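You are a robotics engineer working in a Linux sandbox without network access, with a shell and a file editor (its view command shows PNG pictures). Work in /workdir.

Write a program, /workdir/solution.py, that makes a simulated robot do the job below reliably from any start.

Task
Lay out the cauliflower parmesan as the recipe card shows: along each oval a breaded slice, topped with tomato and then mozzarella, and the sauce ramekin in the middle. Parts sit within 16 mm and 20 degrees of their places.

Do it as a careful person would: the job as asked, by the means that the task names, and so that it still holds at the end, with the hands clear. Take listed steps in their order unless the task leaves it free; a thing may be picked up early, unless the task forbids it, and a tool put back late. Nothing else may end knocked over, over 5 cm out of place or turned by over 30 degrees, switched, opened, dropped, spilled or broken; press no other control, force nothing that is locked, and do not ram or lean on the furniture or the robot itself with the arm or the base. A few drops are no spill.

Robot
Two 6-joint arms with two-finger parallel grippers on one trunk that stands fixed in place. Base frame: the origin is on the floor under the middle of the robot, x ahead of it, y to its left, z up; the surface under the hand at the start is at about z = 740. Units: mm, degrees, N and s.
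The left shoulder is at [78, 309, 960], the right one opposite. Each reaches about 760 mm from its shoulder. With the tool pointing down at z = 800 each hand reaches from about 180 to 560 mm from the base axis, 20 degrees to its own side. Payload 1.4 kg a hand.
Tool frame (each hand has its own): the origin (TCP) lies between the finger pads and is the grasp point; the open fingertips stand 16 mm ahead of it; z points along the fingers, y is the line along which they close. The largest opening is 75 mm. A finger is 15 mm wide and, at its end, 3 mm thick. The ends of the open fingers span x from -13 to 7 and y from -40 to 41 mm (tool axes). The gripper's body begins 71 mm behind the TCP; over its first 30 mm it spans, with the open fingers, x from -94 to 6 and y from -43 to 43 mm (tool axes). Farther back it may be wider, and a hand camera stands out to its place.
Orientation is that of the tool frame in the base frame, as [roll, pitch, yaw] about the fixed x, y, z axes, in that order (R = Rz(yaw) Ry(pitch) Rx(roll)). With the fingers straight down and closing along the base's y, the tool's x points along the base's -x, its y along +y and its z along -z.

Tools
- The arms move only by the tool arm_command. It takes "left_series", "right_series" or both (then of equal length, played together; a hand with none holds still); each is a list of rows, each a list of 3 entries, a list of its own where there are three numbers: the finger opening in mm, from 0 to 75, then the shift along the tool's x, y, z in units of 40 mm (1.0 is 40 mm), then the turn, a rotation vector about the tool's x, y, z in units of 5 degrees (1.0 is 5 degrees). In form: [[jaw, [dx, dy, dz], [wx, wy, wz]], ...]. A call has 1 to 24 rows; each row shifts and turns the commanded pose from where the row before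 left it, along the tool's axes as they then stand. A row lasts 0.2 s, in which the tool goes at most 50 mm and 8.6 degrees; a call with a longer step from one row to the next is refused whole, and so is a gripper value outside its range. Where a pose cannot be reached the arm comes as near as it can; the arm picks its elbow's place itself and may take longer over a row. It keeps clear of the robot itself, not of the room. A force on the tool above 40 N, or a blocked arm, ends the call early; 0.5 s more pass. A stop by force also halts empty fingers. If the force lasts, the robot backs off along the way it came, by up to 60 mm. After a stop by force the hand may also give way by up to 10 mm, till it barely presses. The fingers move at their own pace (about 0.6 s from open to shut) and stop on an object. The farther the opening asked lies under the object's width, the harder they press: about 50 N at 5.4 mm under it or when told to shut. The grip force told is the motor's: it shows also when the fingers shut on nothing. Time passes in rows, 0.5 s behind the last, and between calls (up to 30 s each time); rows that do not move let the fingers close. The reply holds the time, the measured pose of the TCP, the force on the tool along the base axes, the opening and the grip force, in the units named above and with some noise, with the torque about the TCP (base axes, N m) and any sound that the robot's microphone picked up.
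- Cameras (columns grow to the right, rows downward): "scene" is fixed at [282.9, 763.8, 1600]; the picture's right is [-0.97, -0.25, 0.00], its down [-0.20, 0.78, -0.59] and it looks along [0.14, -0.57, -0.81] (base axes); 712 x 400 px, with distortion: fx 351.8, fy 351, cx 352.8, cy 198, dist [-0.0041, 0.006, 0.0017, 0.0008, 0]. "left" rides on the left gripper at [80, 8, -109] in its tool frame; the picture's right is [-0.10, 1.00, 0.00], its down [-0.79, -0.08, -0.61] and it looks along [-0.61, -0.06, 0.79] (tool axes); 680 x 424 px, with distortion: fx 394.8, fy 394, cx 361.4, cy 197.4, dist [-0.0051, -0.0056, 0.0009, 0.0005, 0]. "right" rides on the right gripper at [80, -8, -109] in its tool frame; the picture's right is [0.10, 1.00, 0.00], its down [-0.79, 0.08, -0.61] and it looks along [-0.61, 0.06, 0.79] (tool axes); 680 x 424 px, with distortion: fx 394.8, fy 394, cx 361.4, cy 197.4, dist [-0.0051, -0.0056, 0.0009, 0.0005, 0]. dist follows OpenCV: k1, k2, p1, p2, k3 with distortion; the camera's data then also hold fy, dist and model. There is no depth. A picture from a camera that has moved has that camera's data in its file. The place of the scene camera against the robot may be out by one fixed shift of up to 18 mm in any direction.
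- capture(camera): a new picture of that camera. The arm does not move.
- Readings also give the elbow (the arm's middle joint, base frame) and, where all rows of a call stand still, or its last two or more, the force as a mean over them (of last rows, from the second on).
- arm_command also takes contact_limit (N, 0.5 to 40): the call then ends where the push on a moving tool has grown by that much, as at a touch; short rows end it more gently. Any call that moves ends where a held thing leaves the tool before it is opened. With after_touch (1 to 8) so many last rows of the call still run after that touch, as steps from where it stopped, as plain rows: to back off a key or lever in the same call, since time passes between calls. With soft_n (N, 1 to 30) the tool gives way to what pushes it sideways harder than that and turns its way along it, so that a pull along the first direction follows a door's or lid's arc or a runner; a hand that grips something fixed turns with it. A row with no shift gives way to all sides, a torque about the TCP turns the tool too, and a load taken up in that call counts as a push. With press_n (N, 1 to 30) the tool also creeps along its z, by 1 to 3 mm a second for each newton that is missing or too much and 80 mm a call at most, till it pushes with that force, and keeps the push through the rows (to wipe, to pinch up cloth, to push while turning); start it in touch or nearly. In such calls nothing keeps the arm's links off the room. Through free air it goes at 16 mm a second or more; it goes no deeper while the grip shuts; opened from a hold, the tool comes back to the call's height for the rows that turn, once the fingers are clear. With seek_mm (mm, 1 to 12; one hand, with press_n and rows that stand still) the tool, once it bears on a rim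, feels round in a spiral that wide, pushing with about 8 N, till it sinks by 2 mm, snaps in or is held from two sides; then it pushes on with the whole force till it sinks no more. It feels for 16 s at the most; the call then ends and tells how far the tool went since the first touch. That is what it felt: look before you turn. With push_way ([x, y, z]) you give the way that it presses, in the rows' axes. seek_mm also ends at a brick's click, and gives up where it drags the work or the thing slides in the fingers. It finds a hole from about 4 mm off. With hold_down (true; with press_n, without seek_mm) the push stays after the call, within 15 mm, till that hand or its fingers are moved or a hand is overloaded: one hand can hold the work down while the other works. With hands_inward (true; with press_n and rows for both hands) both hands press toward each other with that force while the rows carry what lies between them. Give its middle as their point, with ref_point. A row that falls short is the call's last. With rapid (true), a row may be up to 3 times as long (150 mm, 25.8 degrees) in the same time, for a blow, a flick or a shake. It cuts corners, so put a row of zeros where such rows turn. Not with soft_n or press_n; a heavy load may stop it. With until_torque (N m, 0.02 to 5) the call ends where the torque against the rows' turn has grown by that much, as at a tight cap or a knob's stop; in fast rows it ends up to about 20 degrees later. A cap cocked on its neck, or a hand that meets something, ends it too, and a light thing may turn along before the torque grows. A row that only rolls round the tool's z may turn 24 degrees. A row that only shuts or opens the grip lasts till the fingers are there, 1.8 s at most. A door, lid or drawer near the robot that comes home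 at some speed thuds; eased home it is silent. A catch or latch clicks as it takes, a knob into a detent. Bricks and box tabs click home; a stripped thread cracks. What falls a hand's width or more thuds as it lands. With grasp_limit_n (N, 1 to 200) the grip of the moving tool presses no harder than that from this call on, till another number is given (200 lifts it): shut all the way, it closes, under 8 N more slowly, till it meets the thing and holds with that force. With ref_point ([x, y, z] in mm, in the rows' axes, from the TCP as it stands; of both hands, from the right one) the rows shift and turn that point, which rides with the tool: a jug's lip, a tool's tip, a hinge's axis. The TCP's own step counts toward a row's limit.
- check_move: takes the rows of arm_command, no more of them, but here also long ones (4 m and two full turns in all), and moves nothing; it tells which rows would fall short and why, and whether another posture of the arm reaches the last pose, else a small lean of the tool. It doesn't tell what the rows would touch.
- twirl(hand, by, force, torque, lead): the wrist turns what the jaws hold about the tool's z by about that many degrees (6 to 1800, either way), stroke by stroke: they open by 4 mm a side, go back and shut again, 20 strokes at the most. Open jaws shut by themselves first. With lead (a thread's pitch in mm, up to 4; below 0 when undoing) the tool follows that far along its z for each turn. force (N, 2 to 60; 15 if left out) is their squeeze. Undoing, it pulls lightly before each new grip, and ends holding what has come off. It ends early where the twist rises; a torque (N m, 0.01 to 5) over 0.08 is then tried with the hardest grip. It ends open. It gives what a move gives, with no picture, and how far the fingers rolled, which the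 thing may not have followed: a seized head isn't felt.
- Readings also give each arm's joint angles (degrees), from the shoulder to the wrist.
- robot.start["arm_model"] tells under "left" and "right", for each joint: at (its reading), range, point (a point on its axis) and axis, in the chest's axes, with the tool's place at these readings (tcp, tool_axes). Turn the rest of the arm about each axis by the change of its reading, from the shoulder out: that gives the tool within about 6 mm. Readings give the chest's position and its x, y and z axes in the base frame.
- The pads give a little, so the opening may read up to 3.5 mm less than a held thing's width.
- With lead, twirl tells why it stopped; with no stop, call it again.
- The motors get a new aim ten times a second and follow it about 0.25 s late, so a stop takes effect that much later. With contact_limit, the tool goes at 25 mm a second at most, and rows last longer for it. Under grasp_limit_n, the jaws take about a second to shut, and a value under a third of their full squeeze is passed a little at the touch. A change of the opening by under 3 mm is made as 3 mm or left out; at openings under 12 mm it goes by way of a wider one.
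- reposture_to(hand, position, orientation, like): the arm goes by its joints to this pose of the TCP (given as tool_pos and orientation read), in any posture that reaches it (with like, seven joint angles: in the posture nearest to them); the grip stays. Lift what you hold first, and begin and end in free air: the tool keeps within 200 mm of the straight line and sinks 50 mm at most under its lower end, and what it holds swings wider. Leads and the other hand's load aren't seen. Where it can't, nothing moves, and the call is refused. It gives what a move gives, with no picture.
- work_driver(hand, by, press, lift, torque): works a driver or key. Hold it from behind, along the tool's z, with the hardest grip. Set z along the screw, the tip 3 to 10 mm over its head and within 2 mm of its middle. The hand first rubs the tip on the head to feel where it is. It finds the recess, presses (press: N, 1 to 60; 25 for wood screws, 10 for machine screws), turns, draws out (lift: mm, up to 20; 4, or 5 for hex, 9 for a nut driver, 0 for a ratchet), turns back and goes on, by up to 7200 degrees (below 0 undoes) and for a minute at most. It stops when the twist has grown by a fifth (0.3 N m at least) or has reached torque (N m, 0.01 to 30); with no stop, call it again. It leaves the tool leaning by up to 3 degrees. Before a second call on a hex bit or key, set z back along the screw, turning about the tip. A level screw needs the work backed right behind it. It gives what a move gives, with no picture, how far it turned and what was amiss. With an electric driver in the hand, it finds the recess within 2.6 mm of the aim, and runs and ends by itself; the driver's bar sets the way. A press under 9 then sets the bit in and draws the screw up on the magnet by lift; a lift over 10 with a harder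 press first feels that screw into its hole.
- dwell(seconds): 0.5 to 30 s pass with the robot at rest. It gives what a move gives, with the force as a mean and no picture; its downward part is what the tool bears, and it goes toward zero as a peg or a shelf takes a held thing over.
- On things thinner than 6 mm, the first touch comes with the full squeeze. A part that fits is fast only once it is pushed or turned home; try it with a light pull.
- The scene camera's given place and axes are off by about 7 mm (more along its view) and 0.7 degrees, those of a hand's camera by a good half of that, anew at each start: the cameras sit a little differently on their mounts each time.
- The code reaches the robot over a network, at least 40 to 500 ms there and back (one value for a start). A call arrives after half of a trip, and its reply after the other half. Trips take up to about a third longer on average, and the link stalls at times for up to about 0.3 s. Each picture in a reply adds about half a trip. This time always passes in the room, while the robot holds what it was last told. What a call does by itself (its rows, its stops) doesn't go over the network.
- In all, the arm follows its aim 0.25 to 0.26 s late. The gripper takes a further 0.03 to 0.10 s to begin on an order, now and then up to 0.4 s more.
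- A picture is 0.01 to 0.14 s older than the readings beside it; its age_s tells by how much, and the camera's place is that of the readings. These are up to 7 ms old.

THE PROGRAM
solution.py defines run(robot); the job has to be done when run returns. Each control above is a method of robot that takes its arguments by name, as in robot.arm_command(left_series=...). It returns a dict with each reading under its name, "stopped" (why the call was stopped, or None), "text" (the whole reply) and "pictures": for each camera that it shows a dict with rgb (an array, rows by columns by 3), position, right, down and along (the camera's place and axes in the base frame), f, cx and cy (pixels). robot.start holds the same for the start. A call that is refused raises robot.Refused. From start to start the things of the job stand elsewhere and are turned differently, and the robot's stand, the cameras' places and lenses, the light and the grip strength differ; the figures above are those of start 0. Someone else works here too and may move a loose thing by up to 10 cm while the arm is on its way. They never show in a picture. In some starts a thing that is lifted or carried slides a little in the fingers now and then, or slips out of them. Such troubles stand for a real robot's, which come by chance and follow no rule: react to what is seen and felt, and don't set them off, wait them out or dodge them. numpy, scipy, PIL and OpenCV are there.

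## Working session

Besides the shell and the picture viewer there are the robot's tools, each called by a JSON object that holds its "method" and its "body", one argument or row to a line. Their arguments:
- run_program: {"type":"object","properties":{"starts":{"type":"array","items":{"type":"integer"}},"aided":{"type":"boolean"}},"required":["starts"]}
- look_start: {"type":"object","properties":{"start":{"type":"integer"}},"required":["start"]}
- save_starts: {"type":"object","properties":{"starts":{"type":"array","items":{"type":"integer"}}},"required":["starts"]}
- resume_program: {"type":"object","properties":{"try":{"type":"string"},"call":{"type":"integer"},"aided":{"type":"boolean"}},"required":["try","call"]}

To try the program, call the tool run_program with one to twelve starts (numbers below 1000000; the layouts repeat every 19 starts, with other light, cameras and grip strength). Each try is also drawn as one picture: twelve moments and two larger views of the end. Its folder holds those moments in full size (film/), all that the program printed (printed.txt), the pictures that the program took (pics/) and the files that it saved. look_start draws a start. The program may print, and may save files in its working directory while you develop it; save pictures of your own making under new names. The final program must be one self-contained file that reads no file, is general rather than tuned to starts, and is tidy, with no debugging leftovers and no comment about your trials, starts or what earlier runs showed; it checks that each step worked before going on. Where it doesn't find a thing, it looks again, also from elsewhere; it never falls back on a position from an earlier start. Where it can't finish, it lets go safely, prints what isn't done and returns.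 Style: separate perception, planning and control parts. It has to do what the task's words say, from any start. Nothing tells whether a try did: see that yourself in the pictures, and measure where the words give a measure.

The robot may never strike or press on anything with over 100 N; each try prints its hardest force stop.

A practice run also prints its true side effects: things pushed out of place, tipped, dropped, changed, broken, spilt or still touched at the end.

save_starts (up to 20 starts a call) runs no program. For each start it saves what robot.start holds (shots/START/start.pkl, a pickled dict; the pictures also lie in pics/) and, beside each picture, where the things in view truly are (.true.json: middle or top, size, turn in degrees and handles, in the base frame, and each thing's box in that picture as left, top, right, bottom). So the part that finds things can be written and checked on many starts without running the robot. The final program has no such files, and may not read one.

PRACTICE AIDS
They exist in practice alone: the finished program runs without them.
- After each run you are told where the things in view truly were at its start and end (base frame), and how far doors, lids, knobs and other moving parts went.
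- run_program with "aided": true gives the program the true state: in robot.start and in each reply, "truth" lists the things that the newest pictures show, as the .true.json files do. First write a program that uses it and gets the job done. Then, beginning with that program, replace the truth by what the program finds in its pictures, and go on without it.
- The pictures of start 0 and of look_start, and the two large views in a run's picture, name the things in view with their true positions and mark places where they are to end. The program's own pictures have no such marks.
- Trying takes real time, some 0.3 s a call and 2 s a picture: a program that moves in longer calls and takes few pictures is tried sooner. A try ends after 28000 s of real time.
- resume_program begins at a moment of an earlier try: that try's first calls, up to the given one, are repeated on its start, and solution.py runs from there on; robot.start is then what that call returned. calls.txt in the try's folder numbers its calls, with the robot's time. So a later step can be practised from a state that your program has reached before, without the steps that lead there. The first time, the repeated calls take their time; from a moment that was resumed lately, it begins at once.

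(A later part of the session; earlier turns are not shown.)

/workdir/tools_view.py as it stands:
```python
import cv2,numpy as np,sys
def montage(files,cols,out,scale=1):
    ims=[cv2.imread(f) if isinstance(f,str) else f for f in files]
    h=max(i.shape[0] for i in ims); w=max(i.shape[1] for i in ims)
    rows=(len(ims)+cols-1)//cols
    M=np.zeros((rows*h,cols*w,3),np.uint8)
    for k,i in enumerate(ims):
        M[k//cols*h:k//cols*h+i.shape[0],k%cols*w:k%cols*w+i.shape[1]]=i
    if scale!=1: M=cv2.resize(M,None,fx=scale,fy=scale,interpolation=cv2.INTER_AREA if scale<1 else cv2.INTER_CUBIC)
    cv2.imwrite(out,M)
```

```bash
cd /workdir && cat src/p8_job.py src/p6_plan.py
```

```text
# ======================================================================================
# The job
# ======================================================================================

TABLE = np.array([440.0, 160.0]) + grid(240, 600, 40)       # what the hands can reach, and a little more
HIGH, MIDDLING, LOW = (960, 1080), (850, 1000), (825, 870)  # heights of the TCP for looking


class Scout:
    """Looks about with the hand cameras and keeps the world up to date."""

    def __init__(self, arms, world):
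        self.arms, self.world = arms, world

    def use(self, hand):
        """An arm, with the other one out of its way."""
        for arm in self.arms.values():
            if arm.hand != hand:
                arm.park()
        return self.arms[hand]

    def views(self, arm, xy, z, heights, count, worth=None, like=None, until=np.inf):
        """Yield views of some points, each from another side, till all are seen as well as `until`."""
        worth = np.ones(len(xy)) if worth is None else worth
        tried, seen = [], np.zeros(len(xy))
        while len(tried) < count and seen.min() < until:
            wanted = worth * (np.maximum(1 - seen / until, 0) + 0.01)
            pose = viewpoint(self.world, arm, xy, z, wanted, heights, tried, like)
            if pose is None:
                return
            tried.append(pose)
            self.use(arm.hand).travel(pose)
            view = arm.view()
            seen += view.shows(at_height(xy, z))
            yield view

    def side_of(self, arm, xy):
        """The points that this arm is to look at."""
        return xy[(xy[:, 1] - 20) * arm.model.side >= -40]

    def calibrate(self):
        calibration = Calibration(arm.model for arm in self.arms.values())
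        for arm in self.arms.values():
            views = []
            for _ in range(3):
                views += self.first_sighting(arm, calibration)
                if calibration.count(arm.model):
                    views += self.more_sightings(arm, calibration)
                if calibration.count(arm.model) >= 6:
                    break
            else:
                raise Failure(f"the {arm.hand} camera does not find the baking sheet")
            fingers = locate_fingers(views)
            if fingers is not None:
                calibration.add_fingers(arm.model, fingers)
        self.world.sheet = calibration.sheet
        views = self.look_over(TABLE, HIGH)
        self.find_missing(views, TABLE)
        self.find_trays(views)
        tomatoes = self.world.of_kind(TOMATO)
        if tomatoes:
            xy = np.vstack([tomato.outline[::10] for tomato in tomatoes])
            arm = min(self.arms.values(), key=lambda arm: abs(xy[:, 1].mean() - 300 * arm.model.side))
            close = list(self.views(arm, xy, FLOOR_Z, (830, 960), 7))
            around = np.vstack([tomato.xy + grid(24, 24, 4) for tomato in tomatoes])
            tracks = find_tracks(close, TOMATO, around, FLOOR_Z, spread=14)
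            calibration.add_landmarks([track for track in tracks if len(track) > 2])
            self.world.sheet = calibration.sheet
            views += close
        for view in views:
            view.refresh()
        self.take_stock(views, TABLE)

    def first_sighting(self, arm, calibration):
        """Search for the sheet, first where it is known or likely to be."""
        sheet, views = calibration.sheet, []
        likely = TABLE[np.linalg.norm(TABLE - (sheet.xy if sheet else TABLE.mean(0)), axis=1) < 170]
        for view in itertools.chain(self.views(arm, likely, FLOOR_Z, HIGH, 3),
                                    self.views(arm, self.side_of(arm, TABLE), FLOOR_Z, HIGH, 6, until=1.0)):
            views.append(view)
            shown = TABLE[view.shows(at_height(TABLE, FLOOR_Z)) > 0].mean(0)
            yaws = (sheet.yaw if sheet else -45) + np.arange(-90, 90, 4.0)
            sighting = best_sighting(view, sheet_guesses(view, shown, 240, yaws), UNCALIBRATED, least=90)
            if sighting:
                calibration.add(sighting)
                break
        return views

    def more_sightings(self, arm, calibration):
        views = []
        for view in self.views(arm, calibration.sheet.place(PATTERN[::5]), FLOOR_Z, MIDDLING, 9):
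            views.append(view)
            sheet = calibration.sheet
            sighting = best_sighting(view, [sheet], UNCALIBRATED) or best_sighting(
                view, sheet_guesses(view, sheet.xy, 120, sheet.yaw + np.arange(-44, 45, 4.0)), UNCALIBRATED, least=90)
            if sighting:
                calibration.add(sighting)
        return views

    def look_over(self, area, heights):
        """Views that together show all of an area well."""
        views = []
        for arm in sorted(self.arms.values(), key=lambda arm: -abs(arm.pose[1] - parking_pose(arm.model.side)[1])):
            own = self.side_of(arm, area)
            if len(own):
                views += self.views(arm, own, FLOOR_Z, heights, 3 + len(own) // 40, until=1.3)
        return views

    def find_trays(self, views):
        world, trays = self.world, []
        for kinds in ((SLICE, RAW_SLICE, RAMEKIN), (TOMATO, MOZZARELLA)):
            xy = [thing.xy for thing in world.of_kind(*kinds) if world.sheet.depth(thing.xy) < 0]
            tray = find_tray(views, np.mean(xy, 0), 40) if xy else None
            trays += [tray] if tray else []
        world.trays = trays

    def find_missing(self, views, area):
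        """Search the views for the things that are not known, on the ground and on top of others."""
        world = self.world
        places = np.unique(np.round((area[:, None] + grid(20, 20, 4)).reshape(-1, 2) / 4), axis=0) * 4
        for kinds in ((RAMEKIN,), (SLICE, RAW_SLICE), (TOMATO,), (MOZZARELLA,)):
            kind, missing = kinds[0], sum(kind.count for kind in kinds) - len(world.of_kind(*kinds))
            if missing <= 0:
                continue
            found = find(views, kind, places, FLOOR_Z, witnesses=2)
            for support in world.things:
                if not world.above(support):
                    found += find(views, kind, support.xy + grid(44, 44, 4), support.top, witnesses=2)
            for thing in sorted(found, key=lambda thing: -thing.score):
                if missing and all(thing.distance(other) > 30 for other in world.of_kind(*kinds, RAMEKIN)):
                    world.things.append(thing)
                    missing -= 1
        slices = world.of_kind(SLICE, RAW_SLICE)
        for thing in slices:
            paler = thing.redness < np.median([other.redness for other in slices]) - 0.09
            thing.kind = RAW_SLICE if paler else SLICE

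    def take_stock(self, views, area):
        """Check the known things that the views show, and search for the missing ones."""
        world = self.world
        for thing in sorted(world.things, key=lambda thing: -thing.z):
            if not world.above(thing) and sum(sight_of(view, thing) > 0.3 for view in views) > 1:
                found = find(views, thing.kind, thing.xy + grid(16, 16, 4), thing.z)
                if found:
                    thing.lies_at(found[0])
                else:
                    world.things.remove(thing)
        self.find_missing(views, area)

    def follow_sheet(self, view):
        """Take the sheet's pose from a view that shows it about where it was."""
        world = self.world
        sighting = best_sighting(view, [world.sheet], CALIBRATED, world.things, least=35)
        if sighting:
            world.move_sheet(sighting.sheet(world.sheet.yaw))
        return sighting is not None

    def survey(self, where=None):
        """Look at the table anew: round a place first, then at all of it if something is missing."""
        world = self.world
        areas = [] if where is None else [(TABLE[np.linalg.norm(TABLE - where, axis=1) < 170], MIDDLING)]
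        for area, heights in areas + [(TABLE, HIGH)]:
            views = self.look_over(area, heights)
            self.take_stock(views, area)
            if all(len(world.of_kind(kind)) >= kind.count for kind in RECIPE):
                break

    def confirm(self, arm, thing, like):
        """Look at a thing from near and correct its pose."""
        on_sheet = self.world.sheet.depth(thing.xy) > 0
        for view in self.views(arm, thing.xy + 1.2 * (thing.outline[::3] - thing.xy), thing.top, LOW, 3, like=like):
            if on_sheet:
                self.follow_sheet(view)
            found = find_in(view, thing.kind, thing.xy + grid(20, 20, 4), thing.z)
            if found:
                return thing.lies_at(found[0])
        raise Surprise(f"a {thing.kind.name} is not where it was", thing.xy)

    def confirm_place(self, arm, place, like):
        """Look at a place with the part in the hand; returns the place as it now is."""
        world = self.world
        sheet, support = world.sheet, world.under(place)
        if sheet.depth(place.xy) < 0:
            return place
        xy = np.vstack([(support or place).outline[::3], sheet.place(PATTERN[::10])])
        worth = np.where(np.arange(len(xy)) < len(xy) - len(PATTERN[::10]), 3.0, 1.0)
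        low = travel_height(arm.held.kind)
        sheet_seen, support_seen = False, support is None
        for view in self.views(arm, xy, FLOOR_Z, (low, low + 30), 4, worth, like):
            sheet_seen = self.follow_sheet(view) or sheet_seen
            support_seen = support_seen or find_in(view, support.kind, support.xy + grid(4, 4, 4), support.z)
            if sheet_seen and support_seen:
                return replace(place, xy=world.sheet.place(sheet.local(place.xy)),
                               yaw=place.yaw + world.sheet.yaw - sheet.yaw)
        raise Surprise(f"the place for a {place.kind.name} is not as it was", place.xy)


class Cook:
    """Brings one part after the other to its place."""

    def __init__(self, robot):
        self.world = World()
        self.arms = {hand: Arm(robot, hand) for hand in SIDES}
        self.scout = Scout(self.arms, self.world)

    def work(self):
        self.scout.calibrate()
        inspected, surprises = False, 0
        for _ in range(60):
            try:
                transfer = next_transfer(self.world)
                if transfer:
                    inspected = False
                    self.carry_out(transfer)
                elif inspected:
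                    return
                else:
                    self.scout.survey(self.world.sheet.xy)
                    inspected = True
            except Surprise as surprise:
                print(f"Looking again: {surprise}.")
                surprises += 1
                if surprises > 20:
                    break
                self.let_go()
                self.scout.survey(surprise.where)
        raise Failure("too many tries")

    def carry_out(self, planned):
        world, part = self.world, planned.part
        arm = self.scout.use(planned.hand)
        self.scout.confirm(arm, part, at_least(planned.pick, TRAVEL_Z))
        transfer = direct_transfer(world, part, planned.place, [arm.hand])
        if transfer.cost > planned.cost + RELAY_COST:
            return
        self.pick(arm, part, transfer.pick)
        try:
            place = self.scout.confirm_place(arm, transfer.place, at_least(transfer.put, TRAVEL_Z))
        except Surprise:
            if arm.holds:
                self.put(arm, part, transfer.pick)
            raise
        spin = place.yaw - transfer.place.yaw
        put = transfer.put + np.r_[place.xy - transfer.place.xy, 0, spin, 0]
        self.put(arm, place, put)
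        part.tries += any(misplacement(place, own) < 1 for own in places_for(world, part.kind))
        self.scout.confirm(arm, part, at_least(put, TRAVEL_Z))

    def pick(self, arm, part, pose):
        arm.open(opening_for(part.kind))
        arm.travel(at_least(pose, TRAVEL_Z))
        left = arm.descend(pose, part.kind.height + 10)
        if np.linalg.norm(left) > 5:
            raise Surprise(f"the fingers do not get down beside a {part.kind.name}", part.xy)
        arm.grip(part)
        if not arm.holds:
            raise Surprise(f"the fingers did not close on a {part.kind.name}", part.xy)
        arm.rise()
        self.world.things.remove(part)
        if not arm.holds:
            raise Surprise(f"a {part.kind.name} slipped out", part.xy)

    def put(self, arm, place, pose):
        part = arm.held
        arm.travel(at_least(pose, travel_height(part.kind)))
        if not arm.holds:
            raise Surprise(f"a {part.kind.name} slipped out", arm.pose[:2])
        arm.descend(pose, 18)
        arm.open(opening_for(part.kind))
        part.lies_at(place)
        self.world.things.append(part)
        arm.rise()

    def let_go(self):
        for arm in self.arms.values():
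            arm.open(75.0 if arm.pose[2] > TRAVEL_Z - 20 or not arm.held else opening_for(arm.held.kind))
            arm.rise()

    def finish(self):
        """Take the hands clear and tell what is left undone."""
        self.let_go()
        for arm in self.arms.values():
            arm.park()
        undone = [f"{len(places)} x {kind.name}" for kind in RECIPE
                  for places in [open_work(self.world, kind)[1] if self.world.sheet else range(kind.count)] if places]
        print("Not in place: " + ", ".join(undone) + "." if undone else "All parts are in place.")


def run(robot):
    cook = Cook(robot)
    try:
        cook.work()
    except (Failure, Surprise, robot.Refused) as trouble:
        print(f"Stopping: {trouble}.")
    cook.finish()

# ======================================================================================
# Planning
# ======================================================================================

TRAVEL_Z = 820.0        # of the TCP: the fingertips pass over a finished stack
LEANS = np.arange(0.0, 51.0, 5.0)
PAD = np.array([-0.5, 0.0, 10.5])       # the middle of where the fingers press, in the tool frame
ALLOWED_SHIFT, ALLOWED_TURN = 16.0, 20.0
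RELAY_COST = 4.0

# A finger's corners as (x, thickness, z) in the tool frame.
FINGER_CORNERS = np.array([(6.5, 3, 16), (-5.5, 3, 16), (-13, 4.5, 6), (6.5, 6, -5), (-23, 6, -5), (6.5, 10, -20),
                           (-38, 10, -20), (6.5, 17, -35), (-60, 17, -35), (6.5, 25, -50), (-94, 10, -45)])


def opening_for(kind):
    return min(kind.width + 19.0, 75.0)


def hand_shape(opening):
    """Points on the fingers, the gripper's body and the camera, in the tool frame."""
    fingers = [on_finger(FINGER_CORNERS, opening, sign) for sign in (1, -1)]
    body = list(itertools.product((-94, 6), (-43, 43), (-71,)))
    camera = list(itertools.product((66, 96), (-22, 0, 22), (-124, -96)))
    return np.vstack(fingers + [body, camera])


def travel_height(kind=None):
    return TRAVEL_Z + (kind.tip_height if kind else 0.0)


def sweep(start, goal, side, step):
    """Poses from one to another, begun and ended gently; the wrist goes straight."""
    ends = np.array([start, goal])
    wrists = ends[:, :3] - frame(ends)[1] @ WRIST_TO_TCP
    rolls = wrap(ends[:, 3] - bearing(wrists - arm_base(side)))
    length = max(np.linalg.norm(wrists[1] - wrists[0]) / step, abs(rolls[1] - rolls[0]) / 6,
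                 abs(goal[4] - start[4]) / 4)
    shares = (1 - np.cos(np.linspace(0, np.pi, int(1.5 * length) + 3)[1:])) / 2
    wrist = wrists[0] + shares[:, None] * (wrists[1] - wrists[0])
    yaw = rolls[0] + shares * (rolls[1] - rolls[0]) + bearing(wrist - arm_base(side))
    lean = start[4] + shares * (goal[4] - start[4])
    return hand_pose(wrist + hand_axes(yaw, lean) @ WRIST_TO_TCP, yaw, lean)


def parking_pose(side):
    return np.array([260.0, 470.0 * side, 950.0, 40.0 * side, 0.0])


def viewpoint(world, arm, xy, z, worth, heights, tried=(), like=None):
    """The pose from which the arm's camera best shows the points, each weighed by its worth.

    It differs from the poses `tried` and resembles the pose `like`. A hand that holds
    something keeps its lean.
    """
    count, side = 6000, arm.model.side
    draw = np.random.default_rng(len(tried))
    points = at_height(xy, z)
    aim = points[draw.choice(len(points), count, p=worth / worth.sum())]
    yaw = bearing(aim - arm_base(side)) + draw.uniform(-110, 110, count)
    lean = np.full(count, arm.pose[4]) if arm.held else draw.uniform(-15, 35, count)
    axes, mount = hand_axes(yaw, lean), arm.model.mount()
    pixel = draw.uniform((-0.5, -0.35, 1), (0.5, 0.05, 1), (count, 3))
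    ray, to_camera = apply(axes, pixel @ mount[1].T), axes @ mount[0]
    height = draw.uniform(*heights, count) + to_camera[:, 2] - z
    poses = hand_pose(aim + ray * (height / ray[:, 2])[:, None] - to_camera, yaw, lean)

    poses = poses[joint_room(inverse(*frame(poses), side)) > 8]
    hand = carried(hand_shape(75.0), poses)
    apart = np.min([np.linalg.norm(hand[..., :2] - part[:2], axis=-1)
                    for part in (arm_base(-side), parking_pose(-side))], (0, 2))
    poses = poses[(world.leeway(hand).min(1) > 0) & (apart > 200)]
    if not len(poses):
        return None
    pixels = arm.lens.project(from_hand(points, poses), *mount)
    in_sight = sample(arm.lens.hidden(mount, arm.opening, arm.load), pixels) < 0.5
    in_sight &= (np.abs(pixels / arm.lens.shape[::-1] - 0.5) < 0.47).all(-1)
    merit = (in_sight * plainness(points - carried(mount[0][None], poses))) @ worth / worth.sum()
    if merit.max() == 0:
        return None
    merit /= merit.max()

    def unlikeness(pose):
        offset = poses - pose
        offset[:, 3] = wrap(offset[:, 3])
        return np.linalg.norm(offset / [300, 300, 300, 70, 35], axis=1)

    if len(tried):
        merit *= 0.4 + np.minimum(np.min([unlikeness(pose) for pose in tried], 0), 1)
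    if like is not None:
        merit -= 0.12 * unlikeness(like)
    return poses[merit.argmax()]


@dataclass
class Transfer:
    """One hand takes a part at the pose `pick` and sets it on `place` at the pose `put`."""
    hand: str
    part: Thing
    place: Thing
    pick: np.ndarray
    put: np.ndarray
    cost: float


class Grips:
    """How well a hand can hold a part at each of several places.

    `costs` and `poses` are indexed by place, by the way round that a slice lies in
    the hand, and by lean. A part stays level as long as the last two don't change.
    """

    def __init__(self, world, hand, part, places):
        kind, side = part.kind, SIDES[hand]
        self.hand, self.places = hand, places
        foot = np.array([at_height(place.xy, place.z) for place in places])[:, None, None, None]
        turns = np.arange(0.0, 360.0, 10.0)[None] if kind.round else np.array([[0.0], [180.0]])
        yaw = np.array([place.yaw for place in places])[:, None, None, None] + turns[..., None]
        yaw, lean = np.broadcast_arrays(yaw, LEANS)
        axes = hand_axes(yaw, lean)
        to_tips = (axes @ FINGER_CORNERS[0] * [0, 0, 1]) + (axes @ PAD * [1, 1, 0])
        poses = hand_pose(foot + [0, 0, kind.tip_height] - to_tips, yaw, lean)

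        room = np.min([joint_room(inverse(pose[..., :3], axes, side))
                       for pose in (poses, at_least(poses, travel_height(kind)))], 0)
        fits = room > 3
        hand_points = carried(hand_shape(opening_for(kind)), poses[fits])
        level = np.broadcast_to(foot[..., 2], fits.shape)[fits][:, None]
        clearance = world.clearance(hand_points, level, part).min(-1, initial=np.inf)
        leeway = world.leeway(hand_points).min(-1, initial=np.inf)
        roll = wrap(yaw - bearing(foot - arm_base(side)))[fits]
        costs = np.full(fits.shape, np.inf)
        costs[fits] = ((np.maximum(14 - room[fits], 0) / 7) ** 2 + (np.maximum(9 - clearance, 0) / 3) ** 2
                       + np.maximum(-leeway, 0) / 10 + ((lean[fits] - 5) / 28) ** 2 + (roll / 180) ** 2)
        costs[fits] += np.where(clearance < -2, np.inf, 0)
        best = costs.argmin(2)[:, :, None]
        self.costs = np.take_along_axis(costs, best, 2)[:, :, 0]
        self.poses = np.take_along_axis(poses, best[..., None], 2)[:, :, 0]

    def costs_from(self, index):
        """The cost of a transfer between one place and each of the others."""
        return (self.costs[index] + self.costs).min((1, 2))

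    def transfer(self, goal):
        """From the first place, where the part lies, to another."""
        costs = self.costs[0] + self.costs[goal]
        best = np.unravel_index(costs.argmin(), costs.shape)
        return Transfer(self.hand, self.places[0], self.places[goal],
                        self.poses[0][best], self.poses[goal][best], costs[best])


def direct_transfer(world, part, place, hands=SIDES):
    return min((Grips(world, hand, part, [part, place]).transfer(1) for hand in hands), key=lambda way: way.cost)


def spare_places(world, part, keep_off):
    """Free places on the pans where a part can be set down for a while."""
    xy = np.vstack([pan.area(14.0 if part.kind.round else 22.0) for pan in world.pans])
    places = []
    for yaw in [0.0] if part.kind.round else np.arange(0.0, 360.0, 15.0):
        outlines = xy[:, None] + turned(part.kind.outline[::2], yaw)
        free = world.clearance(at_height(outlines, FLOOR_Z), FLOOR_Z, part).min(1) > 9
        free &= (world.ground(outlines) == FLOOR_Z).all(1)
        for place in keep_off:
            free &= place.gap(outlines).min(1) > 14
        places += [Thing(part.kind, point, yaw) for point in xy[free]]
    return places


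def route(world, part, place):
    """The first transfer on the best way to a place: straight there, or by a spare place."""
    direct = direct_transfer(world, part, place)
    if direct.cost < RELAY_COST:
        return direct
    spares = spare_places(world, part, [])
    grips = [Grips(world, hand, part, [part, place] + spares) for hand in SIDES]
    onward = np.min([own.costs_from(1) for own in grips], 0)
    costs = np.array([own.costs_from(0) + onward for own in grips])[:, 2:] + RELAY_COST
    if costs.min(initial=np.inf) >= direct.cost:
        return direct
    hand, index = np.unravel_index(costs.argmin(), costs.shape)
    return replace(grips[hand].transfer(index + 2), cost=costs.min())


def put_aside(world, thing, place):
    """A transfer that takes a thing out of the way of a place."""
    spares = spare_places(world, thing, [place, thing])
    grips = [Grips(world, hand, thing, [thing] + spares) for hand in SIDES]
    costs = np.array([own.costs_from(0) + [thing.distance(other) / 100 for other in own.places] for own in grips])
    costs[:, 0] = np.inf
    hand, index = np.unravel_index(costs.argmin(), costs.shape)
    return replace(grips[hand].transfer(index), cost=costs.min())


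def places_for(world, kind):
    """Where the card shows the parts of a kind; all slices point the same way."""
    sheet = world.sheet
    if kind is RAMEKIN:
        return [Thing(kind, sheet.xy)]
    z = FLOOR_Z + sum(layer.height for layer in LAYERS[:LAYERS.index(kind)])
    return [Thing(kind, xy, sheet.yaw, z) for xy in sheet.place(OVAL_CENTRES)]


def misplacement(part, place):
    """How far a part is off a place, as a share of what the task allows."""
    spin = 0.0 if part.kind.round else abs(wrap(part.yaw - place.yaw, 180))
    return max(part.distance(place) / ALLOWED_SHIFT, spin / ALLOWED_TURN, abs(part.z - place.z) / 5)


def sits(world, part, place):
    """Whether it may stay. A part that is easily corrected is held to a closer measure."""
    return misplacement(part, place) < (0.85 if world.above(part) or part.tries > 2 else 0.5)


def open_work(world, kind):
    """The parts of a kind that are not on a place, and the places that have no part."""
    parts, places = world.of_kind(kind), places_for(world, kind)
    return ([part for part in parts if not any(sits(world, part, place) for place in places)],
            [place for place in places if not any(sits(world, part, place) for part in parts)])


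def transfer_toward(world, part, place):
    """The next transfer that brings a part nearer to its place, or frees the one or the other."""
    in_the_way = world.above(part) + [thing for thing in world.things if thing is not part
                                      and thing.top > place.z + 5 and thing.gap(place.outline).min() < 0]
    if in_the_way:
        thing = max(in_the_way, key=lambda thing: thing.top)
        while world.above(thing):
            thing = world.above(thing)[0]
        return put_aside(world, thing, place)
    other_way_round = replace(place, yaw=place.yaw + 180)
    if part.distance(place) < 30 and abs(wrap(part.yaw - other_way_round.yaw)) < 45 and part.tries:
        place, other_way_round = other_way_round, place
    transfer = route(world, part, place)
    if transfer.cost > 4 * RELAY_COST and not part.kind.round:
        transfer = min(transfer, route(world, part, other_way_round), key=lambda way: way.cost)
    return transfer


def next_transfer(world):
    """What to do next, in the card's order; None when all is in place."""
    for kind in RECIPE:
        parts, places = open_work(world, kind)
        if not places:
            continue
        if not parts:
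            raise Surprise(f"a {kind.name} is missing")
        costs = np.array([np.min([Grips(world, hand, part, [part] + places).costs_from(0)[1:] for hand in SIDES], 0)
                          for part in parts])
        distances = np.array([[part.distance(place) for place in places] for part in parts])
        costs = np.minimum(costs, 2 * RELAY_COST) + (distances / 400) ** 2 - 20 * (distances < 40)
        costs -= 10 * (world.sheet.depth(np.array([part.xy for part in parts])) > 0)[:, None]
        for row, column in sorted(zip(*linear_sum_assignment(costs)), key=lambda pair: costs[pair]):
            transfer = transfer_toward(world, parts[row], places[column])
            if np.isfinite(transfer.cost):
                return transfer
        raise Failure(f"no hand can bring a {kind.name} to its place")
    return None
```

```bash
cd /workdir && cat src/p3_view.py src/p4_sheet.py src/p5_parts.py
```

```text
# ======================================================================================
# Perception: pictures
# ======================================================================================

# The edge that a finger shows to its camera, as (x, outward from the opening, z) in the tool frame.
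FINGER_EDGE = np.array([(6.5, 16.9, -35), (6.5, 8.1, -15), (6.5, 5.4, -3), (5.7, 2.85, 16),
                        (5.7, 0.2, 16), (-5.5, 0, 16), (-23, 0.1, -5), (-38, 1.5, -20)])
FINGER_ROOT = np.array([(-60, 2, -40), (-20, 2, -75), (6.5, 27, -75), (6.5, 25, -50)])
PALM = np.array([(8, -62, -62), (8, 62, -62), (8, 62, -100), (8, -62, -100)])


def on_finger(points, opening, sign):
    return points * [1, sign, 1] + [0, sign * opening / 2, 0]


def sample(image, pixels):
    """Bilinear look-up at any array of (column, row); NaN outside the picture."""
    return map_coordinates(image, [pixels[..., 1], pixels[..., 0]], order=1, cval=np.nan)


class Lens:
    def __init__(self, picture):
        self.focal = np.array([picture["f"], picture.get("fy", picture["f"])])
        self.middle = np.array([picture["cx"], picture["cy"]])
        self.distortion = np.array(picture.get("dist", np.zeros(5)))
        self.shape = np.shape(picture["rgb"])[:2]

    def project(self, points, position, axes):
        local = (points - position) @ axes
        depth = np.maximum(local[..., 2], 1.0)
        x, y = local[..., 0] / depth, local[..., 1] / depth
        k1, k2, p1, p2, k3 = self.distortion
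        r2 = np.minimum(x * x + y * y, 2.0)
        gain = 1 + r2 * (k1 + r2 * (k2 + r2 * k3))
        xy = np.clip(x * y, -1, 1)
        bent = np.stack([x * gain + 2 * p1 * xy + p2 * (r2 + 2 * np.minimum(x * x, 2)),
                         y * gain + 2 * p2 * xy + p1 * (r2 + 2 * np.minimum(y * y, 2))], -1)
        return bent * self.focal + self.middle

    def normals(self, points, tangents, position, axes):
        """Pixels of the points of a curve, and the curve's unit normals in the picture."""
        pixels = self.project(points, position, axes)
        along = self.project(points + 0.2 * tangents, position, axes) - pixels
        along /= np.linalg.norm(along, axis=-1, keepdims=True) + 1e-9
        return pixels, np.stack([-along[..., 1], along[..., 0]], -1)

    def hidden(self, mount, opening, load):
        """1 at the pixels that the gripper and its load (points in the tool frame) cover, else 0."""
        mask = np.zeros(self.shape, np.uint8)
        finger = np.vstack([FINGER_EDGE, FINGER_ROOT])
        for shape in (on_finger(finger, opening, 1), on_finger(finger, opening, -1), PALM, load):
            if shape is not None:
                corners = np.round(np.clip(self.project(shape, *mount), -3000, 3000)).astype(np.int32)
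                cv2.fillPoly(mask, [cv2.convexHull(corners) if shape is load else corners], 1)
        return cv2.dilate(mask, np.ones((9, 9), np.uint8)).astype(np.float32)


def plainness(offsets):
    """From 0 to 1: how well a camera shows what lies at these offsets from it; near and steep is best."""
    distance = np.linalg.norm(offsets, axis=-1)
    return np.clip((-offsets[..., 2] / distance - 0.3) / 0.5, 0, 1) * np.clip((720 - distance) / 500, 0, 1) ** 0.5


class View:
    """A hand camera's picture, with the arm's state. What the gripper hides is NaN in all channels."""

    def __init__(self, picture, model, drive, opening, load=None):
        self.model, self.drive, self.opening, self.load = model, drive, opening, load
        self.lens = Lens(picture)
        self.joints = model.joints_at(picture)
        self.rgb = np.asarray(picture["rgb"])
        self.logs = np.log(cv2.GaussianBlur(self.rgb.astype(np.float32), (0, 0), 0.9) + 8)
        self.refresh()

    def refresh(self):
        """Take over the newest calibration."""
        self.position, self.axes = self.model.camera(self.joints, self.drive)
        self.hidden = self.lens.hidden(self.model.mount(), self.opening, self.load)
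        self.channels = {}

    def project(self, points):
        return self.lens.project(points, self.position, self.axes)

    def channel(self, weights):
        """A mix of the logarithms of red, green and blue; a step in it is the same in sun and shade."""
        if weights not in self.channels:
            self.channels[weights] = np.where(self.hidden > 0, np.nan, self.logs @ np.float32(weights))
        return self.channels[weights]

    def shows(self, points):
        """How plainly it shows these points; 0 where it doesn't."""
        return (sample(self.hidden, self.project(points)) < 0.5) * plainness(points - self.position)

    def behind(self, points, things):
        """Which points are covered by any of the things."""
        covered = np.zeros(len(points), bool)
        for thing in things:
            for z in np.linspace(thing.z, thing.top, 3):
                share = (z - points[:, 2:]) / (self.position[2] - points[:, 2:])
                crossing = points + share * (self.position - points)
                covered |= (share[:, 0] >= 0) & (thing.gap(crossing[:, :2]) < 1)
        return covered


def locate_fingers(views):
    """Where the TCP lies in the camera's frame, from the fingers' edges in views of a bright ground."""
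    view = views[-1]
    bright = np.mean([v.rgb.max(2) / np.percentile(v.rgb.max(2), 90) for v in views], 0)
    bright = np.log(cv2.GaussianBlur(bright, (0, 0), 0.8) + 0.12)
    position, axes = view.model.given_mount
    points, tangents = [], []
    for sign in (1, -1):
        corners = on_finger(FINGER_EDGE, view.opening, sign)
        for start, end, count in zip(corners, corners[1:], (6, 6, 8, 4, 4, 8, 4)):
            points += [start + (end - start) * (k + 1) / (count + 1) for k in range(count)]
            tangents += [sign * (end - start) / np.linalg.norm(end - start)] * count
    points, tangents = np.array(points), np.array(tangents)

    _, outward = view.lens.normals(points, tangents, position, axes)
    shifts = np.array(list(itertools.product(range(-12, 13), range(-12, 13), range(-12, 13, 2)))) @ axes.T
    pixels = view.lens.project(points - shifts[:, None], position, axes)
    contrast = sample(bright, pixels + 2.5 * outward) - sample(bright, pixels - 2.5 * outward)
    shift = shifts[np.tanh(contrast / 0.6).mean(1).argmax()]

    for reach in (5, 3, 3):
        pixels, outward = view.lens.normals(points, tangents, position + shift, axes)
        steps = np.arange(-reach - 1, reach + 1.01, 0.25)
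        profile = np.exp(sample(bright, pixels[:, None] + steps[:, None] * outward[:, None]))
        slope = profile[:, 8:] - profile[:, :-8]
        weight = np.clip(slope - 0.6 * slope.max(1, keepdims=True), 0, None) + 1e-9
        edges = pixels + (weight @ steps[4:-4] / weight.sum(1))[:, None] * outward

        def misfit(trial):
            return ((view.lens.project(points, position + trial, axes) - edges) * outward).sum(1)

        fit = least_squares(misfit, shift, loss="cauchy", f_scale=0.7)
        shift = fit.x
    return -axes.T @ (position + shift) if np.mean(np.abs(fit.fun) < 1) > 0.7 else None


# ======================================================================================
# Perception: the sheet's pattern, and calibration on it
# ======================================================================================

def pattern_lines(count=60):
    """Points and tangents of the lines printed on the sheet, in its own frame."""
    around = heading(np.arange(count) * 360.0 / count)
    rings = [(centre, OVAL_AXES) for centre in OVAL_CENTRES] + [((0, 0), (CIRCLE_RADIUS,) * 2)]
    points = np.vstack([centre + around * axes for centre, axes in rings])
    tangents = np.vstack([turned(around, 90) * axes for _, axes in rings])
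    return points, tangents / np.linalg.norm(tangents, axis=1, keepdims=True)


PATTERN, PATTERN_TANGENTS = pattern_lines()


@dataclass
class Sighting:
    """A camera's pose in the sheet's frame, and how firmly the picture fixes it."""
    model: ArmModel
    joints: np.ndarray
    drive: np.ndarray
    position: np.ndarray
    axes: np.ndarray
    firmness: np.ndarray
    count: int
    share: float
    stay: int = 0

    def sheet(self, near_yaw):
        """The sheet's pose by the arm's present calibration."""
        position, axes = self.model.camera(self.joints, self.drive)
        to_base = axes @ self.axes.T
        yaw = near_yaw + wrap(bearing(to_base[:2, 0]) - near_yaw)
        return Pan(SHEET_SIZE, (position - to_base @ self.position)[:2], yaw)


# How far the camera may be from where it is thought to be, in the sheet's frame: shift and turn.
UNCALIBRATED, CALIBRATED = np.array([15, 15, 15, 3, 3, 3.0]), np.array([6, 6, 2, 0.3, 0.3, 1.5])


def fit_pattern(view, sheet, slack, things=()):
    """Fit the camera's pose to the printed lines, beginning where `sheet` would show them."""
    green = view.channel((0, 1, 0))
    to_sheet = turn(2, -sheet.yaw)
    first = to_sheet @ (view.position - at_height(sheet.xy, FLOOR_Z)), to_sheet @ view.axes
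    keep = ~view.behind(at_height(sheet.place(PATTERN), FLOOR_Z), things)
    points, tangents = at_height(PATTERN[keep], 0.0), at_height(PATTERN_TANGENTS[keep], 0.0)
    change = np.zeros(6)

    def pose(trial):
        return first[0] + trial[:3], from_vector(trial[3:]) @ first[1]

    for reach, scale in ((14, 4.0), (10, 2.5), (6, 1.5), (4, 0.8), (3, 0.5)):
        pixels, normals = view.lens.normals(points, tangents, *pose(change))
        steps = np.arange(-reach - 4, reach + 4.01, 0.5)
        profile = sample(green, pixels[:, None] + steps[:, None] * normals[:, None])
        depth = np.nan_to_num(np.minimum(profile[:, :-16], profile[:, 16:]) - profile[:, 8:-8], nan=-1.0)
        steps = steps[8:-8]
        liking = np.minimum(depth, 0.3) + 0.1 * depth - 0.1 * np.abs(steps) / reach
        best = steps[liking.argmax(1)]
        near = np.where(np.abs(steps - best[:, None]) <= 2.5, depth, -1.0)
        weight = np.clip(near - 0.5 * near.max(1, keepdims=True), 0, None) + 1e-9
        found = near.max(1) > 0.07
        if found.sum() < 20:
            return None
        lines = (pixels + (weight @ steps / weight.sum(1))[:, None] * normals)[found]

        def misfit(trial):
            return ((view.lens.project(points[found], *pose(trial)) - lines) * normals[found]).sum(1)

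        for _ in range(4):
            error = misfit(change)
            slope = np.column_stack([(misfit(change + 0.01 * unit) - error) / 0.01 for unit in np.eye(6)])
            trust = 1 / (scale ** 2 + error ** 2) ** 2 * scale ** 2
            firmness = 0.3 * slope.T @ (trust[:, None] * slope)
            prior = np.diag(1 / slack ** 2)
            change -= np.linalg.solve(firmness + prior, 0.3 * slope.T @ (trust * error) + prior @ change)

    count = int((np.abs(misfit(change)) < 1).sum())
    in_sight = np.isfinite(profile).all(1).sum()
    return Sighting(view.model, view.joints, view.drive, *pose(change), firmness, count, count / max(in_sight, 1))


def sheet_guesses(view, around, half, yaws, count=4):
    """The sheet's poses whose pattern best matches thin dark lines on a light ground."""
    step = 3.0
    green = np.nan_to_num(view.channel((0, 1, 0)), nan=0.0)
    ground = cv2.morphologyEx(green, cv2.MORPH_CLOSE, cv2.getStructuringElement(cv2.MORPH_ELLIPSE, (9, 9)))
    light = (ground > np.percentile(green[view.hidden == 0], 95) - 1.1) & (view.hidden == 0)
    lines = cv2.GaussianBlur(np.clip((ground - green - 0.06) / 0.15, 0, 1) * light, (0, 0), 1.5)
    places = around + grid(half + 160, half + 160, step)
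    places = places.reshape(round(len(places) ** 0.5), -1, 2)
    from_above = np.nan_to_num(sample(lines.astype(np.float32), view.project(at_height(places, FLOOR_Z))))
    from_above = cv2.GaussianBlur(from_above, (0, 0), 1.3) - cv2.GaussianBlur(from_above, (0, 0), 4.0)
    guesses = []
    for yaw, scale in itertools.product(yaws, (0.92, 1.0, 1.08)):
        stencil = np.zeros((121, 121), np.float32)
        np.add.at(stencil, tuple(np.round(turned(PATTERN, yaw) * scale / step).astype(int).T[::-1] + 60), 1)
        match = cv2.filter2D(from_above, -1, stencil, borderType=cv2.BORDER_CONSTANT)
        best = np.unravel_index(match.argmax(), match.shape)
        guesses.append((match[best], Pan(SHEET_SIZE, places[best], yaw)))
    return [sheet for _, sheet in sorted(guesses, key=lambda guess: -guess[0])[:count]]


def best_sighting(view, guesses, slack, things=(), least=50):
    """The fit that finds most of the lines, if it finds enough of them."""
    fits = [fit_pattern(view, sheet, slack, things) for sheet in guesses]
    good = [fit for fit in fits if fit and fit.count >= least and fit.share > 0.65]
    return max(good, key=lambda fit: fit.count, default=None)


class Calibration:
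    """Fits both arms' errors and the sheet's pose to all sightings of the pattern.

    The time between two moves of the sheet is a stay; each stay has a pose of its own.
    Landmarks, things seen from several sides, carry the fit to where the sheet is not.
    """

    NOISE = np.diag([0.7, 0.7, 0.7, 0.13, 0.13, 0.13]) ** 2
    MOVED = 30.0

    def __init__(self, models):
        self.models = list(models)
        self.sightings, self.stays, self.fingers, self.landmarks = [], [], {}, []

    @property
    def sheet(self):
        return Pan(SHEET_SIZE, self.stays[-1][:2], self.stays[-1][2]) if self.stays else None

    def count(self, model):
        return sum(sighting.model is model for sighting in self.sightings)

    def add_fingers(self, model, tcp_in_camera):
        self.fingers[model] = tcp_in_camera
        self._adopt(self._solve(self.sightings, self.stays))

    def add_landmarks(self, tracks):
        """Each track is one round thing, as a list of the views of one arm with what they found."""
        for track in tracks:
            z = track[0][1].z + track[0][1].kind.height / 2
            rows = [(view.joints, view.drive, (at_height(found.xy, z) - view.position) @ view.axes)
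                    for view, found in track]
            self.landmarks.append((track[0][0].model, z, *(np.array(column) for column in zip(*rows))))
        self._adopt(self._solve(self.sightings, self.stays))

    def add(self, sighting):
        seen = sighting.sheet(self.stays[-1][2] if self.stays else -45.0)
        sightings = self.sightings + [sighting]
        sighting.stay = len(self.stays)
        fit = self._solve(sightings, self.stays + [np.r_[seen.xy, seen.yaw]])
        if self.stays:
            sighting.stay -= 1
            unmoved = self._solve(sightings, self.stays)
            if 2 * (unmoved.cost - fit.cost) < self.MOVED:
                fit = unmoved
            else:
                sighting.stay += 1
        self.sightings = sightings
        self._adopt(fit)

    def _adopt(self, fit):
        errors, stays = self._split(fit.x)
        for model, own in zip(self.models, errors):
            model.errors = own
        self.stays = list(stays)

    def _split(self, unknowns):
        size = len(self.models) * len(ArmModel.USUAL)
        return unknowns[:size].reshape(len(self.models), -1), unknowns[size:].reshape(-1, 3)

    def _whitener(self, firmness):
        values, vectors = np.linalg.eigh(np.linalg.solve(np.eye(6) + firmness @ self.NOISE, firmness))
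        return (vectors * np.sqrt(np.clip(values, 0, None))).T

    def _solve(self, sightings, stays):
        groups = []
        for model in self.models:
            rows = [(s.joints, s.drive, s.position, s.axes, self._whitener(s.firmness), s.stay)
                    for s in sightings if s.model is model]
            groups.append([np.array(column) for column in zip(*rows)])

        def misfit(unknowns):
            all_errors, poses = self._split(unknowns)
            parts = []
            for model, errors, group in zip(self.models, all_errors, groups):
                parts.append((errors - model.USUAL) / model.SPREAD)
                if model in self.fingers:
                    shift, axes = model.mount(errors)
                    parts.append((-axes.T @ shift - self.fingers[model]) / [0.3, 0.3, 0.6])
                if group:
                    joints, drive, seen_position, seen_axes, whitener, stay = group
                    position, axes = model.camera(joints, drive, errors)
                    to_sheet = turn(2, -poses[stay, 2])
                    shift = apply(to_sheet, position - at_height(poses[stay, :2], FLOOR_Z)) - seen_position
                    spin = to_vector(to_sheet @ axes @ transposed(seen_axes))
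                    parts.append(apply(whitener, np.hstack([shift, spin])).ravel())
            for model, z, joints, drive, rays in self.landmarks:
                position, axes = model.camera(joints, drive, all_errors[self.models.index(model)])
                rays = apply(axes, rays)
                reach = (z - position[:, 2:]) / rays[:, 2:]
                xy = position[:, :2] + reach * rays[:, :2]
                parts.append(((xy - xy.mean(0)) * plainness(rays)[:, None]).ravel())
            return np.concatenate(parts)

        begin = np.concatenate([model.errors for model in self.models] + list(stays))
        return least_squares(misfit, begin, loss="soft_l1", f_scale=3.0, max_nfev=12, ftol=1e-4, x_scale="jac")


# ======================================================================================
# Perception: parts and trays
# ======================================================================================

def outline_normals(outline):
    along = np.roll(outline, -1, 0) - np.roll(outline, 1, 0)
    return turned(along, -90) / np.linalg.norm(along, axis=1, keepdims=True)


def edge_score(views, kind, xy, yaw, z, gap, every=1):
    """How well things at `xy` explain the pictures: 1 for a clear edge all round, 0 for none.

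    The score fades where less than 60 % of the outline is in sight.
    """
    normals = turned(outline_normals(kind.outline)[::every], yaw)
    points = xy[..., None, :] + turned(kind.outline[::every], yaw)
    total, count, seen = 0.0, 0.0, False
    for view in views:
        near_side = (((view.position[:2] - points) * normals).sum(-1) > 0) & kind.shows_side
        level = np.where(near_side, z + 1.0, z + kind.height - 0.5)
        inside, outside = (sample(view.channel(kind.channel), view.project(at_height(points + way * normals, level)))
                           for way in (-gap, gap))
        step = np.tanh((inside - outside) / kind.contrast)
        weight = np.isfinite(step) * plainness(at_height(points, z) - view.position)
        total = total + (np.nan_to_num(step) * weight).sum(-1)
        count = count + weight.sum(-1)
        seen = seen | (weight > 0)
    return total / np.maximum(count, 1e-6) * np.minimum(seen.mean(-1) / 0.6, 1)


def best_pose(views, kind, xy, yaws, z, half, step, gap):
    places = xy + grid(half, half, step)
    scores = np.array([edge_score(views, kind, places, yaw, z, gap) for yaw in yaws])
    turn_index, place_index = np.unravel_index(scores.argmax(), scores.shape)
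    return Thing(kind, places[place_index], wrap(yaws[turn_index]), z, float(scores.max()))


def refine(view, kind, xy, z):
    """The best pose within a few millimetres; for a slice, both ways round are tried."""
    if kind.round:
        found = best_pose([view], kind, xy, [0.0], z, 5, 1.0, 1.5)
        return replace(best_pose([view], kind, found.xy, [0.0], z, 1.5, 0.3, 0.7), score=found.score)
    rough = best_pose([view], kind, xy, np.arange(0, 360, 12.0), z, 6, 3.0, 4.0)
    ways = []
    for way in (0, 180):
        found = best_pose([view], kind, rough.xy, rough.yaw + way + np.arange(-12, 13, 4), z, 6, 1.5, 2.0)
        ways.append(best_pose([view], kind, found.xy, found.yaw + np.arange(-3, 4), z, 1.5, 0.5, 1.5))
    return max(ways, key=lambda thing: thing.score)


def top_colour(view, xy, z, radius=11.0):
    """Redness and yellowness (logarithms of ratios) of the ground round `xy` at height `z`."""
    pixels = view.project(at_height(xy[..., None, :] + circle(radius, 6), z))
    values = np.stack([sample(view.channel(mix), pixels) for mix in ((1, -1, 0), (0, 1, -1))])
    count = np.isfinite(values).sum(-1)
    return np.where(count > 0, np.nansum(values, -1) / np.maximum(count, 1), np.nan)


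def has_colour(kind, red, yellow):
    if kind is MOZZARELLA:
        return (np.abs(red - 0.05) < 0.2) & (np.abs(yellow - 0.15) < 0.25)
    if kind in (SLICE, RAW_SLICE):
        return (yellow > 0.3) & (np.abs(red - 0.2) < 0.35)
    return red > 0.4


def find_in(view, kind, places, z):
    """All things of a kind that one view shows at height `z` near any of `places`, the clearest first."""
    threshold, top = 0.62 if kind.round else 0.5, z + min(kind.height, 28)
    places = places[view.shows(at_height(places, top)) > 0.1]
    places = places[has_colour(kind, *top_colour(view, places, top))]
    if not len(places):
        return []
    yaws = [0.0] if kind.round else np.arange(0, 180, 30.0)
    scores = np.max([edge_score([view], kind, places, yaw, z, 3.0 if kind.round else 6.0, 2) for yaw in yaws], 0)
    found = []
    for _ in range(10):
        best = scores.argmax()
        if scores[best] < 0.35:
            break
        thing = refine(view, kind, places[best], z)
        if thing.score > threshold and all(thing.distance(other) > 35 for other in found):
            found.append(replace(thing, redness=top_colour(view, thing.xy, top)[0]))
        scores[np.linalg.norm(places - places[best], axis=1) < (30 if thing.score > threshold else 12)] = -1
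    return sorted(found, key=lambda thing: -thing.score)


def find_tracks(views, kind, places, z, spread=9.0):
    """Group what the views find; a track lists the views of one thing, each with what it found."""
    finds = [(view, thing) for view in views for thing in find_in(view, kind, places, z)]
    tracks = []
    while finds:
        groups = [[find for find in finds if find[1].distance(thing) < spread] for _, thing in finds]
        tracks.append(max(groups, key=lambda group: sum(thing.score for _, thing in group)))
        finds = [find for find in finds if find[1].distance(tracks[-1][0][1]) > 25]
    return tracks


def sight_of(view, thing):
    """How plainly a view shows a thing; 0 if much of its outline is out of sight."""
    shown = view.shows(at_height(thing.outline, thing.top))
    return shown.mean() if (shown > 0).mean() > 0.7 else 0.0


def find(views, kind, places, z, witnesses=1):
    """The things on which enough views agree, the best attested first."""
    things = []
    for track in find_tracks(views, kind, places, z):
        found = [thing for _, thing in track]
        weights = np.array([(sight_of(view, thing) + 0.05) * thing.score ** 2 for view, thing in track])
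        xy = weights @ [thing.xy for thing in found] / weights.sum()
        ways = heading(np.array([thing.yaw for thing in found]))
        axis = bearing(weights @ heading(2 * bearing(ways))) / 2
        yaw = wrap(axis + 180 * (weights @ ways @ heading(axis) < 0))
        thing = Thing(kind, xy, yaw, z, redness=float(np.nanmedian([thing.redness for thing in found])))
        could_see = sum(sight_of(view, thing) > 0.3 for view in views)
        thing.score = sum(thing.score for thing in found) / max(could_see, len(found))
        if len(found) >= witnesses and thing.score > 0.25:
            things.append(thing)
    return sorted(things, key=lambda thing: -thing.score)


def tray_outline():
    half_x, half_y = np.array(TRAY_SIZE) / 2
    xs, ys = np.linspace(20 - half_x, half_x - 20, 14), np.linspace(20 - half_y, half_y - 20, 10)
    return np.array([(half_x, y) for y in ys] + [(x, half_y) for x in xs[::-1]]
                    + [(-half_x, y) for y in ys[::-1]] + [(x, -half_y) for x in xs])


TRAY = Kind("tray", 2, tray_outline(), RIM_Z - TABLE_Z, (-1, 0, 1), 0.25, shows_side=False, round=False)


def find_tray(views, around, half):
    """The pale tray on the wooden table whose middle is within `half` of `around`."""
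    found = best_pose(views, TRAY, around, np.arange(-90, 90, 5.0), TABLE_Z, half, 10.0, 10.0)
    for half, step, spin in ((12, 4.0, 1.5), (4.5, 1.5, 0.5)):
        found = best_pose(views, TRAY, found.xy, found.yaw + spin * np.arange(-3, 4), TABLE_Z, half, step, step + 1.5)
    return Pan(TRAY_SIZE, found.xy, found.yaw) if found.score > 0.45 else None
```

```bash
cd /workdir && cat lib.py logs.py t8.py t7.py; ls runs; ls runs/008_start0 | head -20
```

```text
import glob,pickle,sys,time
src=''.join(open(f).read() for f in sorted(glob.glob('/workdir/src/p*.py')))
open('/workdir/tmp/all.py','w').write(src)
exec(compile(src,'/workdir/tmp/all.py','exec'))
np.set_printoptions(precision=2,suppress=True,linewidth=190)
from lib import *
from tools_view import montage
def load(run):
    d=glob.glob(f'/workdir/runs/{run}*')[0] if not run.startswith('/') else run
    return pickle.load(open(d+'/log.pkl','rb'))
def mkview(start,d,errors=None):
    m=ArmModel(d['hand'],start); m.errors=d['errors'] if errors is None else errors
    pic=dict(d['pic']); pic['rgb']=cv2.imdecode(pic['rgb'],1)
    return View(pic,m,d['drive'],d['opening'],d['load'])
KN={k.name:k for k in (SLICE,RAW_SLICE,TOMATO,MOZZARELLA,RAMEKIN)}
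def mkworld(w):
    W=World(); W.sheet=w['sheet'] and Pan(SHEET_SIZE,*w['sheet']); W.trays=[Pan(TRAY_SIZE,*t) for t in w['trays']]
    W.things=[Thing(KN[n],xy,yaw,z) for n,xy,yaw,z in w['things']]; return W
def draw(start,l,over=True):
    v=mkview(start,l[2]); im=v.rgb[...,::-1].copy(); W=mkworld(l[2]['world'])
    if over:
        for t in W.things:
            for q in v.project(at_height(t.outline,t.top)): 
                if abs(q).max()<2000: cv2.circle(im,tuple(np.round(q).astype(int)),1,(255,0,0),-1)
        if W.sheet:
            for q in v.project(at_height(W.sheet.place(PATTERN[::3]),744)):
                if abs(q).max()<2000: cv2.circle(im,tuple(np.round(q).astype(int)),1,(0,160,0),-1)
    cv2.putText(im,'#%d %s'%(l[1],l[2]['hand']),(5,415),0,.7,(0,255,255),2); return im
def show(run,lo,hi=None,cols=3,over=True,scale=1,out='tmp/a.png'):
    start,L=load(run); ns=lo if hi is None else range(lo,hi+1)
    ims=[draw(start,l,over) for l in L if l[0]=='view' and l[1] in ns]; montage(ims,min(cols,len(ims)),out,scale); print(len(ims),'views')
def calls(run,lo,hi):
    start,L=load(run)
    for l in L:
        if l[0]=='call' and lo<=l[1]<=hi and l[2]!='capture':
            r=l[4]; print(l[1],l[2],l[3] if l[2]=='arm_command' else '',r.get('time_s'),[(r.get(h+'_tool_pos'),r.get(h+'_grip_width'),r.get(h+'_finger_force')) for h in SIDES if r.get(h+'_tool_pos',[0,0,0])[2]<900],r.get('stopped') or '',r.get('sound',''))
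from logs import *
rows={h:[] for h in SIDES}
for run in sys.argv[2:]:
  start,L=load(run)
  for h in SIDES:
    M=[l[2] for l in L if l[0]=='move' and l[2]['hand']==h and l[1]<int(sys.argv[1])]
    for p,d in zip(M,M[1:]):
        if d['goal'][2]>790 : rows[h].append((p['joints'],d['joints'],d['command'],d['want'],{None:0,'breaded slice':1,'sauce ramekin':2}.get(d['held'],3)))
R=rows['left']+rows['right']; P,J,C,Wt,H=(np.array(x) for x in zip(*R)); need=Wt-P; lead=C-J; err=J-Wt
q=np.radians(J); fore=np.sin(q[:,1]+q[:,2]-.24); lev=np.sin(q[:,1])+.6*fore
print('sizes .1-.6 .6-1.5 1.5-4 >4: n, mean lead, sd lead')
for j in range(6):
    s=''
    for sg in (1,-1):
        for lo,hi in ((.1,.6),(.6,1.5),(1.5,4),(4,200)):
            k=(need[:,j]*sg>lo)&(need[:,j]*sg<=hi)&(H!=1)&(H!=2)
            s+=' |%3d %5.2f %4.2f'%(k.sum(),lead[k,j].mean(),lead[k,j].std()) if k.sum()>2 else ' |              '
    print(j+1,s)
for j,x in ((1,lev),(2,fore),(3,np.sin(q[:,1]+q[:,2]+q[:,3]))):
    for sg in (1,-1):
        k=(need[:,j]*sg>2); A=np.c_[np.ones(len(x)),x,H==1,H==2,H==3][k]; c=np.linalg.lstsq(A,lead[k,j],rcond=None)[0]
        print('j',j+1,sg,'1,lever,slice,ramekin,topping',c,'rms %.2f'%(A@c-lead[k,j]).std())
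from lib import *
import json
def world_of(st):
    T={}
    for f in glob.glob(f'shots/{st}/**/*.true.json',recursive=True):
        d=json.load(open(f)); d=d if isinstance(d,list) else d.get('things',d)
        for t in d: T[(t['name'],tuple(t['centre']))]=t
    w=World(); K={'bread':SLICE,'unbre':RAW_SLICE,'tomat':TOMATO,'vegan':MOZZARELLA,'sauce':RAMEKIN}; w.card=None
    for t in T.values():
        c=np.array(t['centre'][:2]); n=t['name']
        if n[:5] in K: w.things.append(Thing(K[n[:5]],c,t['yaw']))
        elif 'tray' in n: w.trays.append(Pan(TRAY_SIZE,c,t['yaw']+90))
        elif 'sheet' in n: w.sheet=Pan(SHEET_SIZE,c,wrap(t['yaw']+45,180)-45)
        elif 'card' in n: w.card=t
    return w
if __name__=='__main__':
  for st in map(int,sys.argv[1:]):
    w=world_of(st); t0=time.time(); out=[]
    try:
        for i in range(40):
            m=next_transfer(w)
            if m is None: break
            out.append('%s%s%d:%.0f'%(m.part.kind.name[0],m.hand[0].upper(),m.pick[4],m.cost)+('' if any(misplacement(m.place,p)<.1 for p in places_for(w,m.part.kind)) else '*'))
            m.part.lies_at(m.place)
    except Exception as e: out.append(repr(e))
    print(st,len(w.things),len(w.trays),'%.0fs'%(time.time()-t0),' '.join(out),[int(wrap(t.yaw-w.sheet.yaw)) for t in w.of_kind(SLICE)],flush=True)
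002_start1
003_start0
004_start0
004_start1
005_start0
005_start1
006_start1
006_start3
006_start9
007_start1
008_start0
009_start0
calls.txt
film
film.png
log.pkl
pics
printed.txt
solution.py
trace.txt
```

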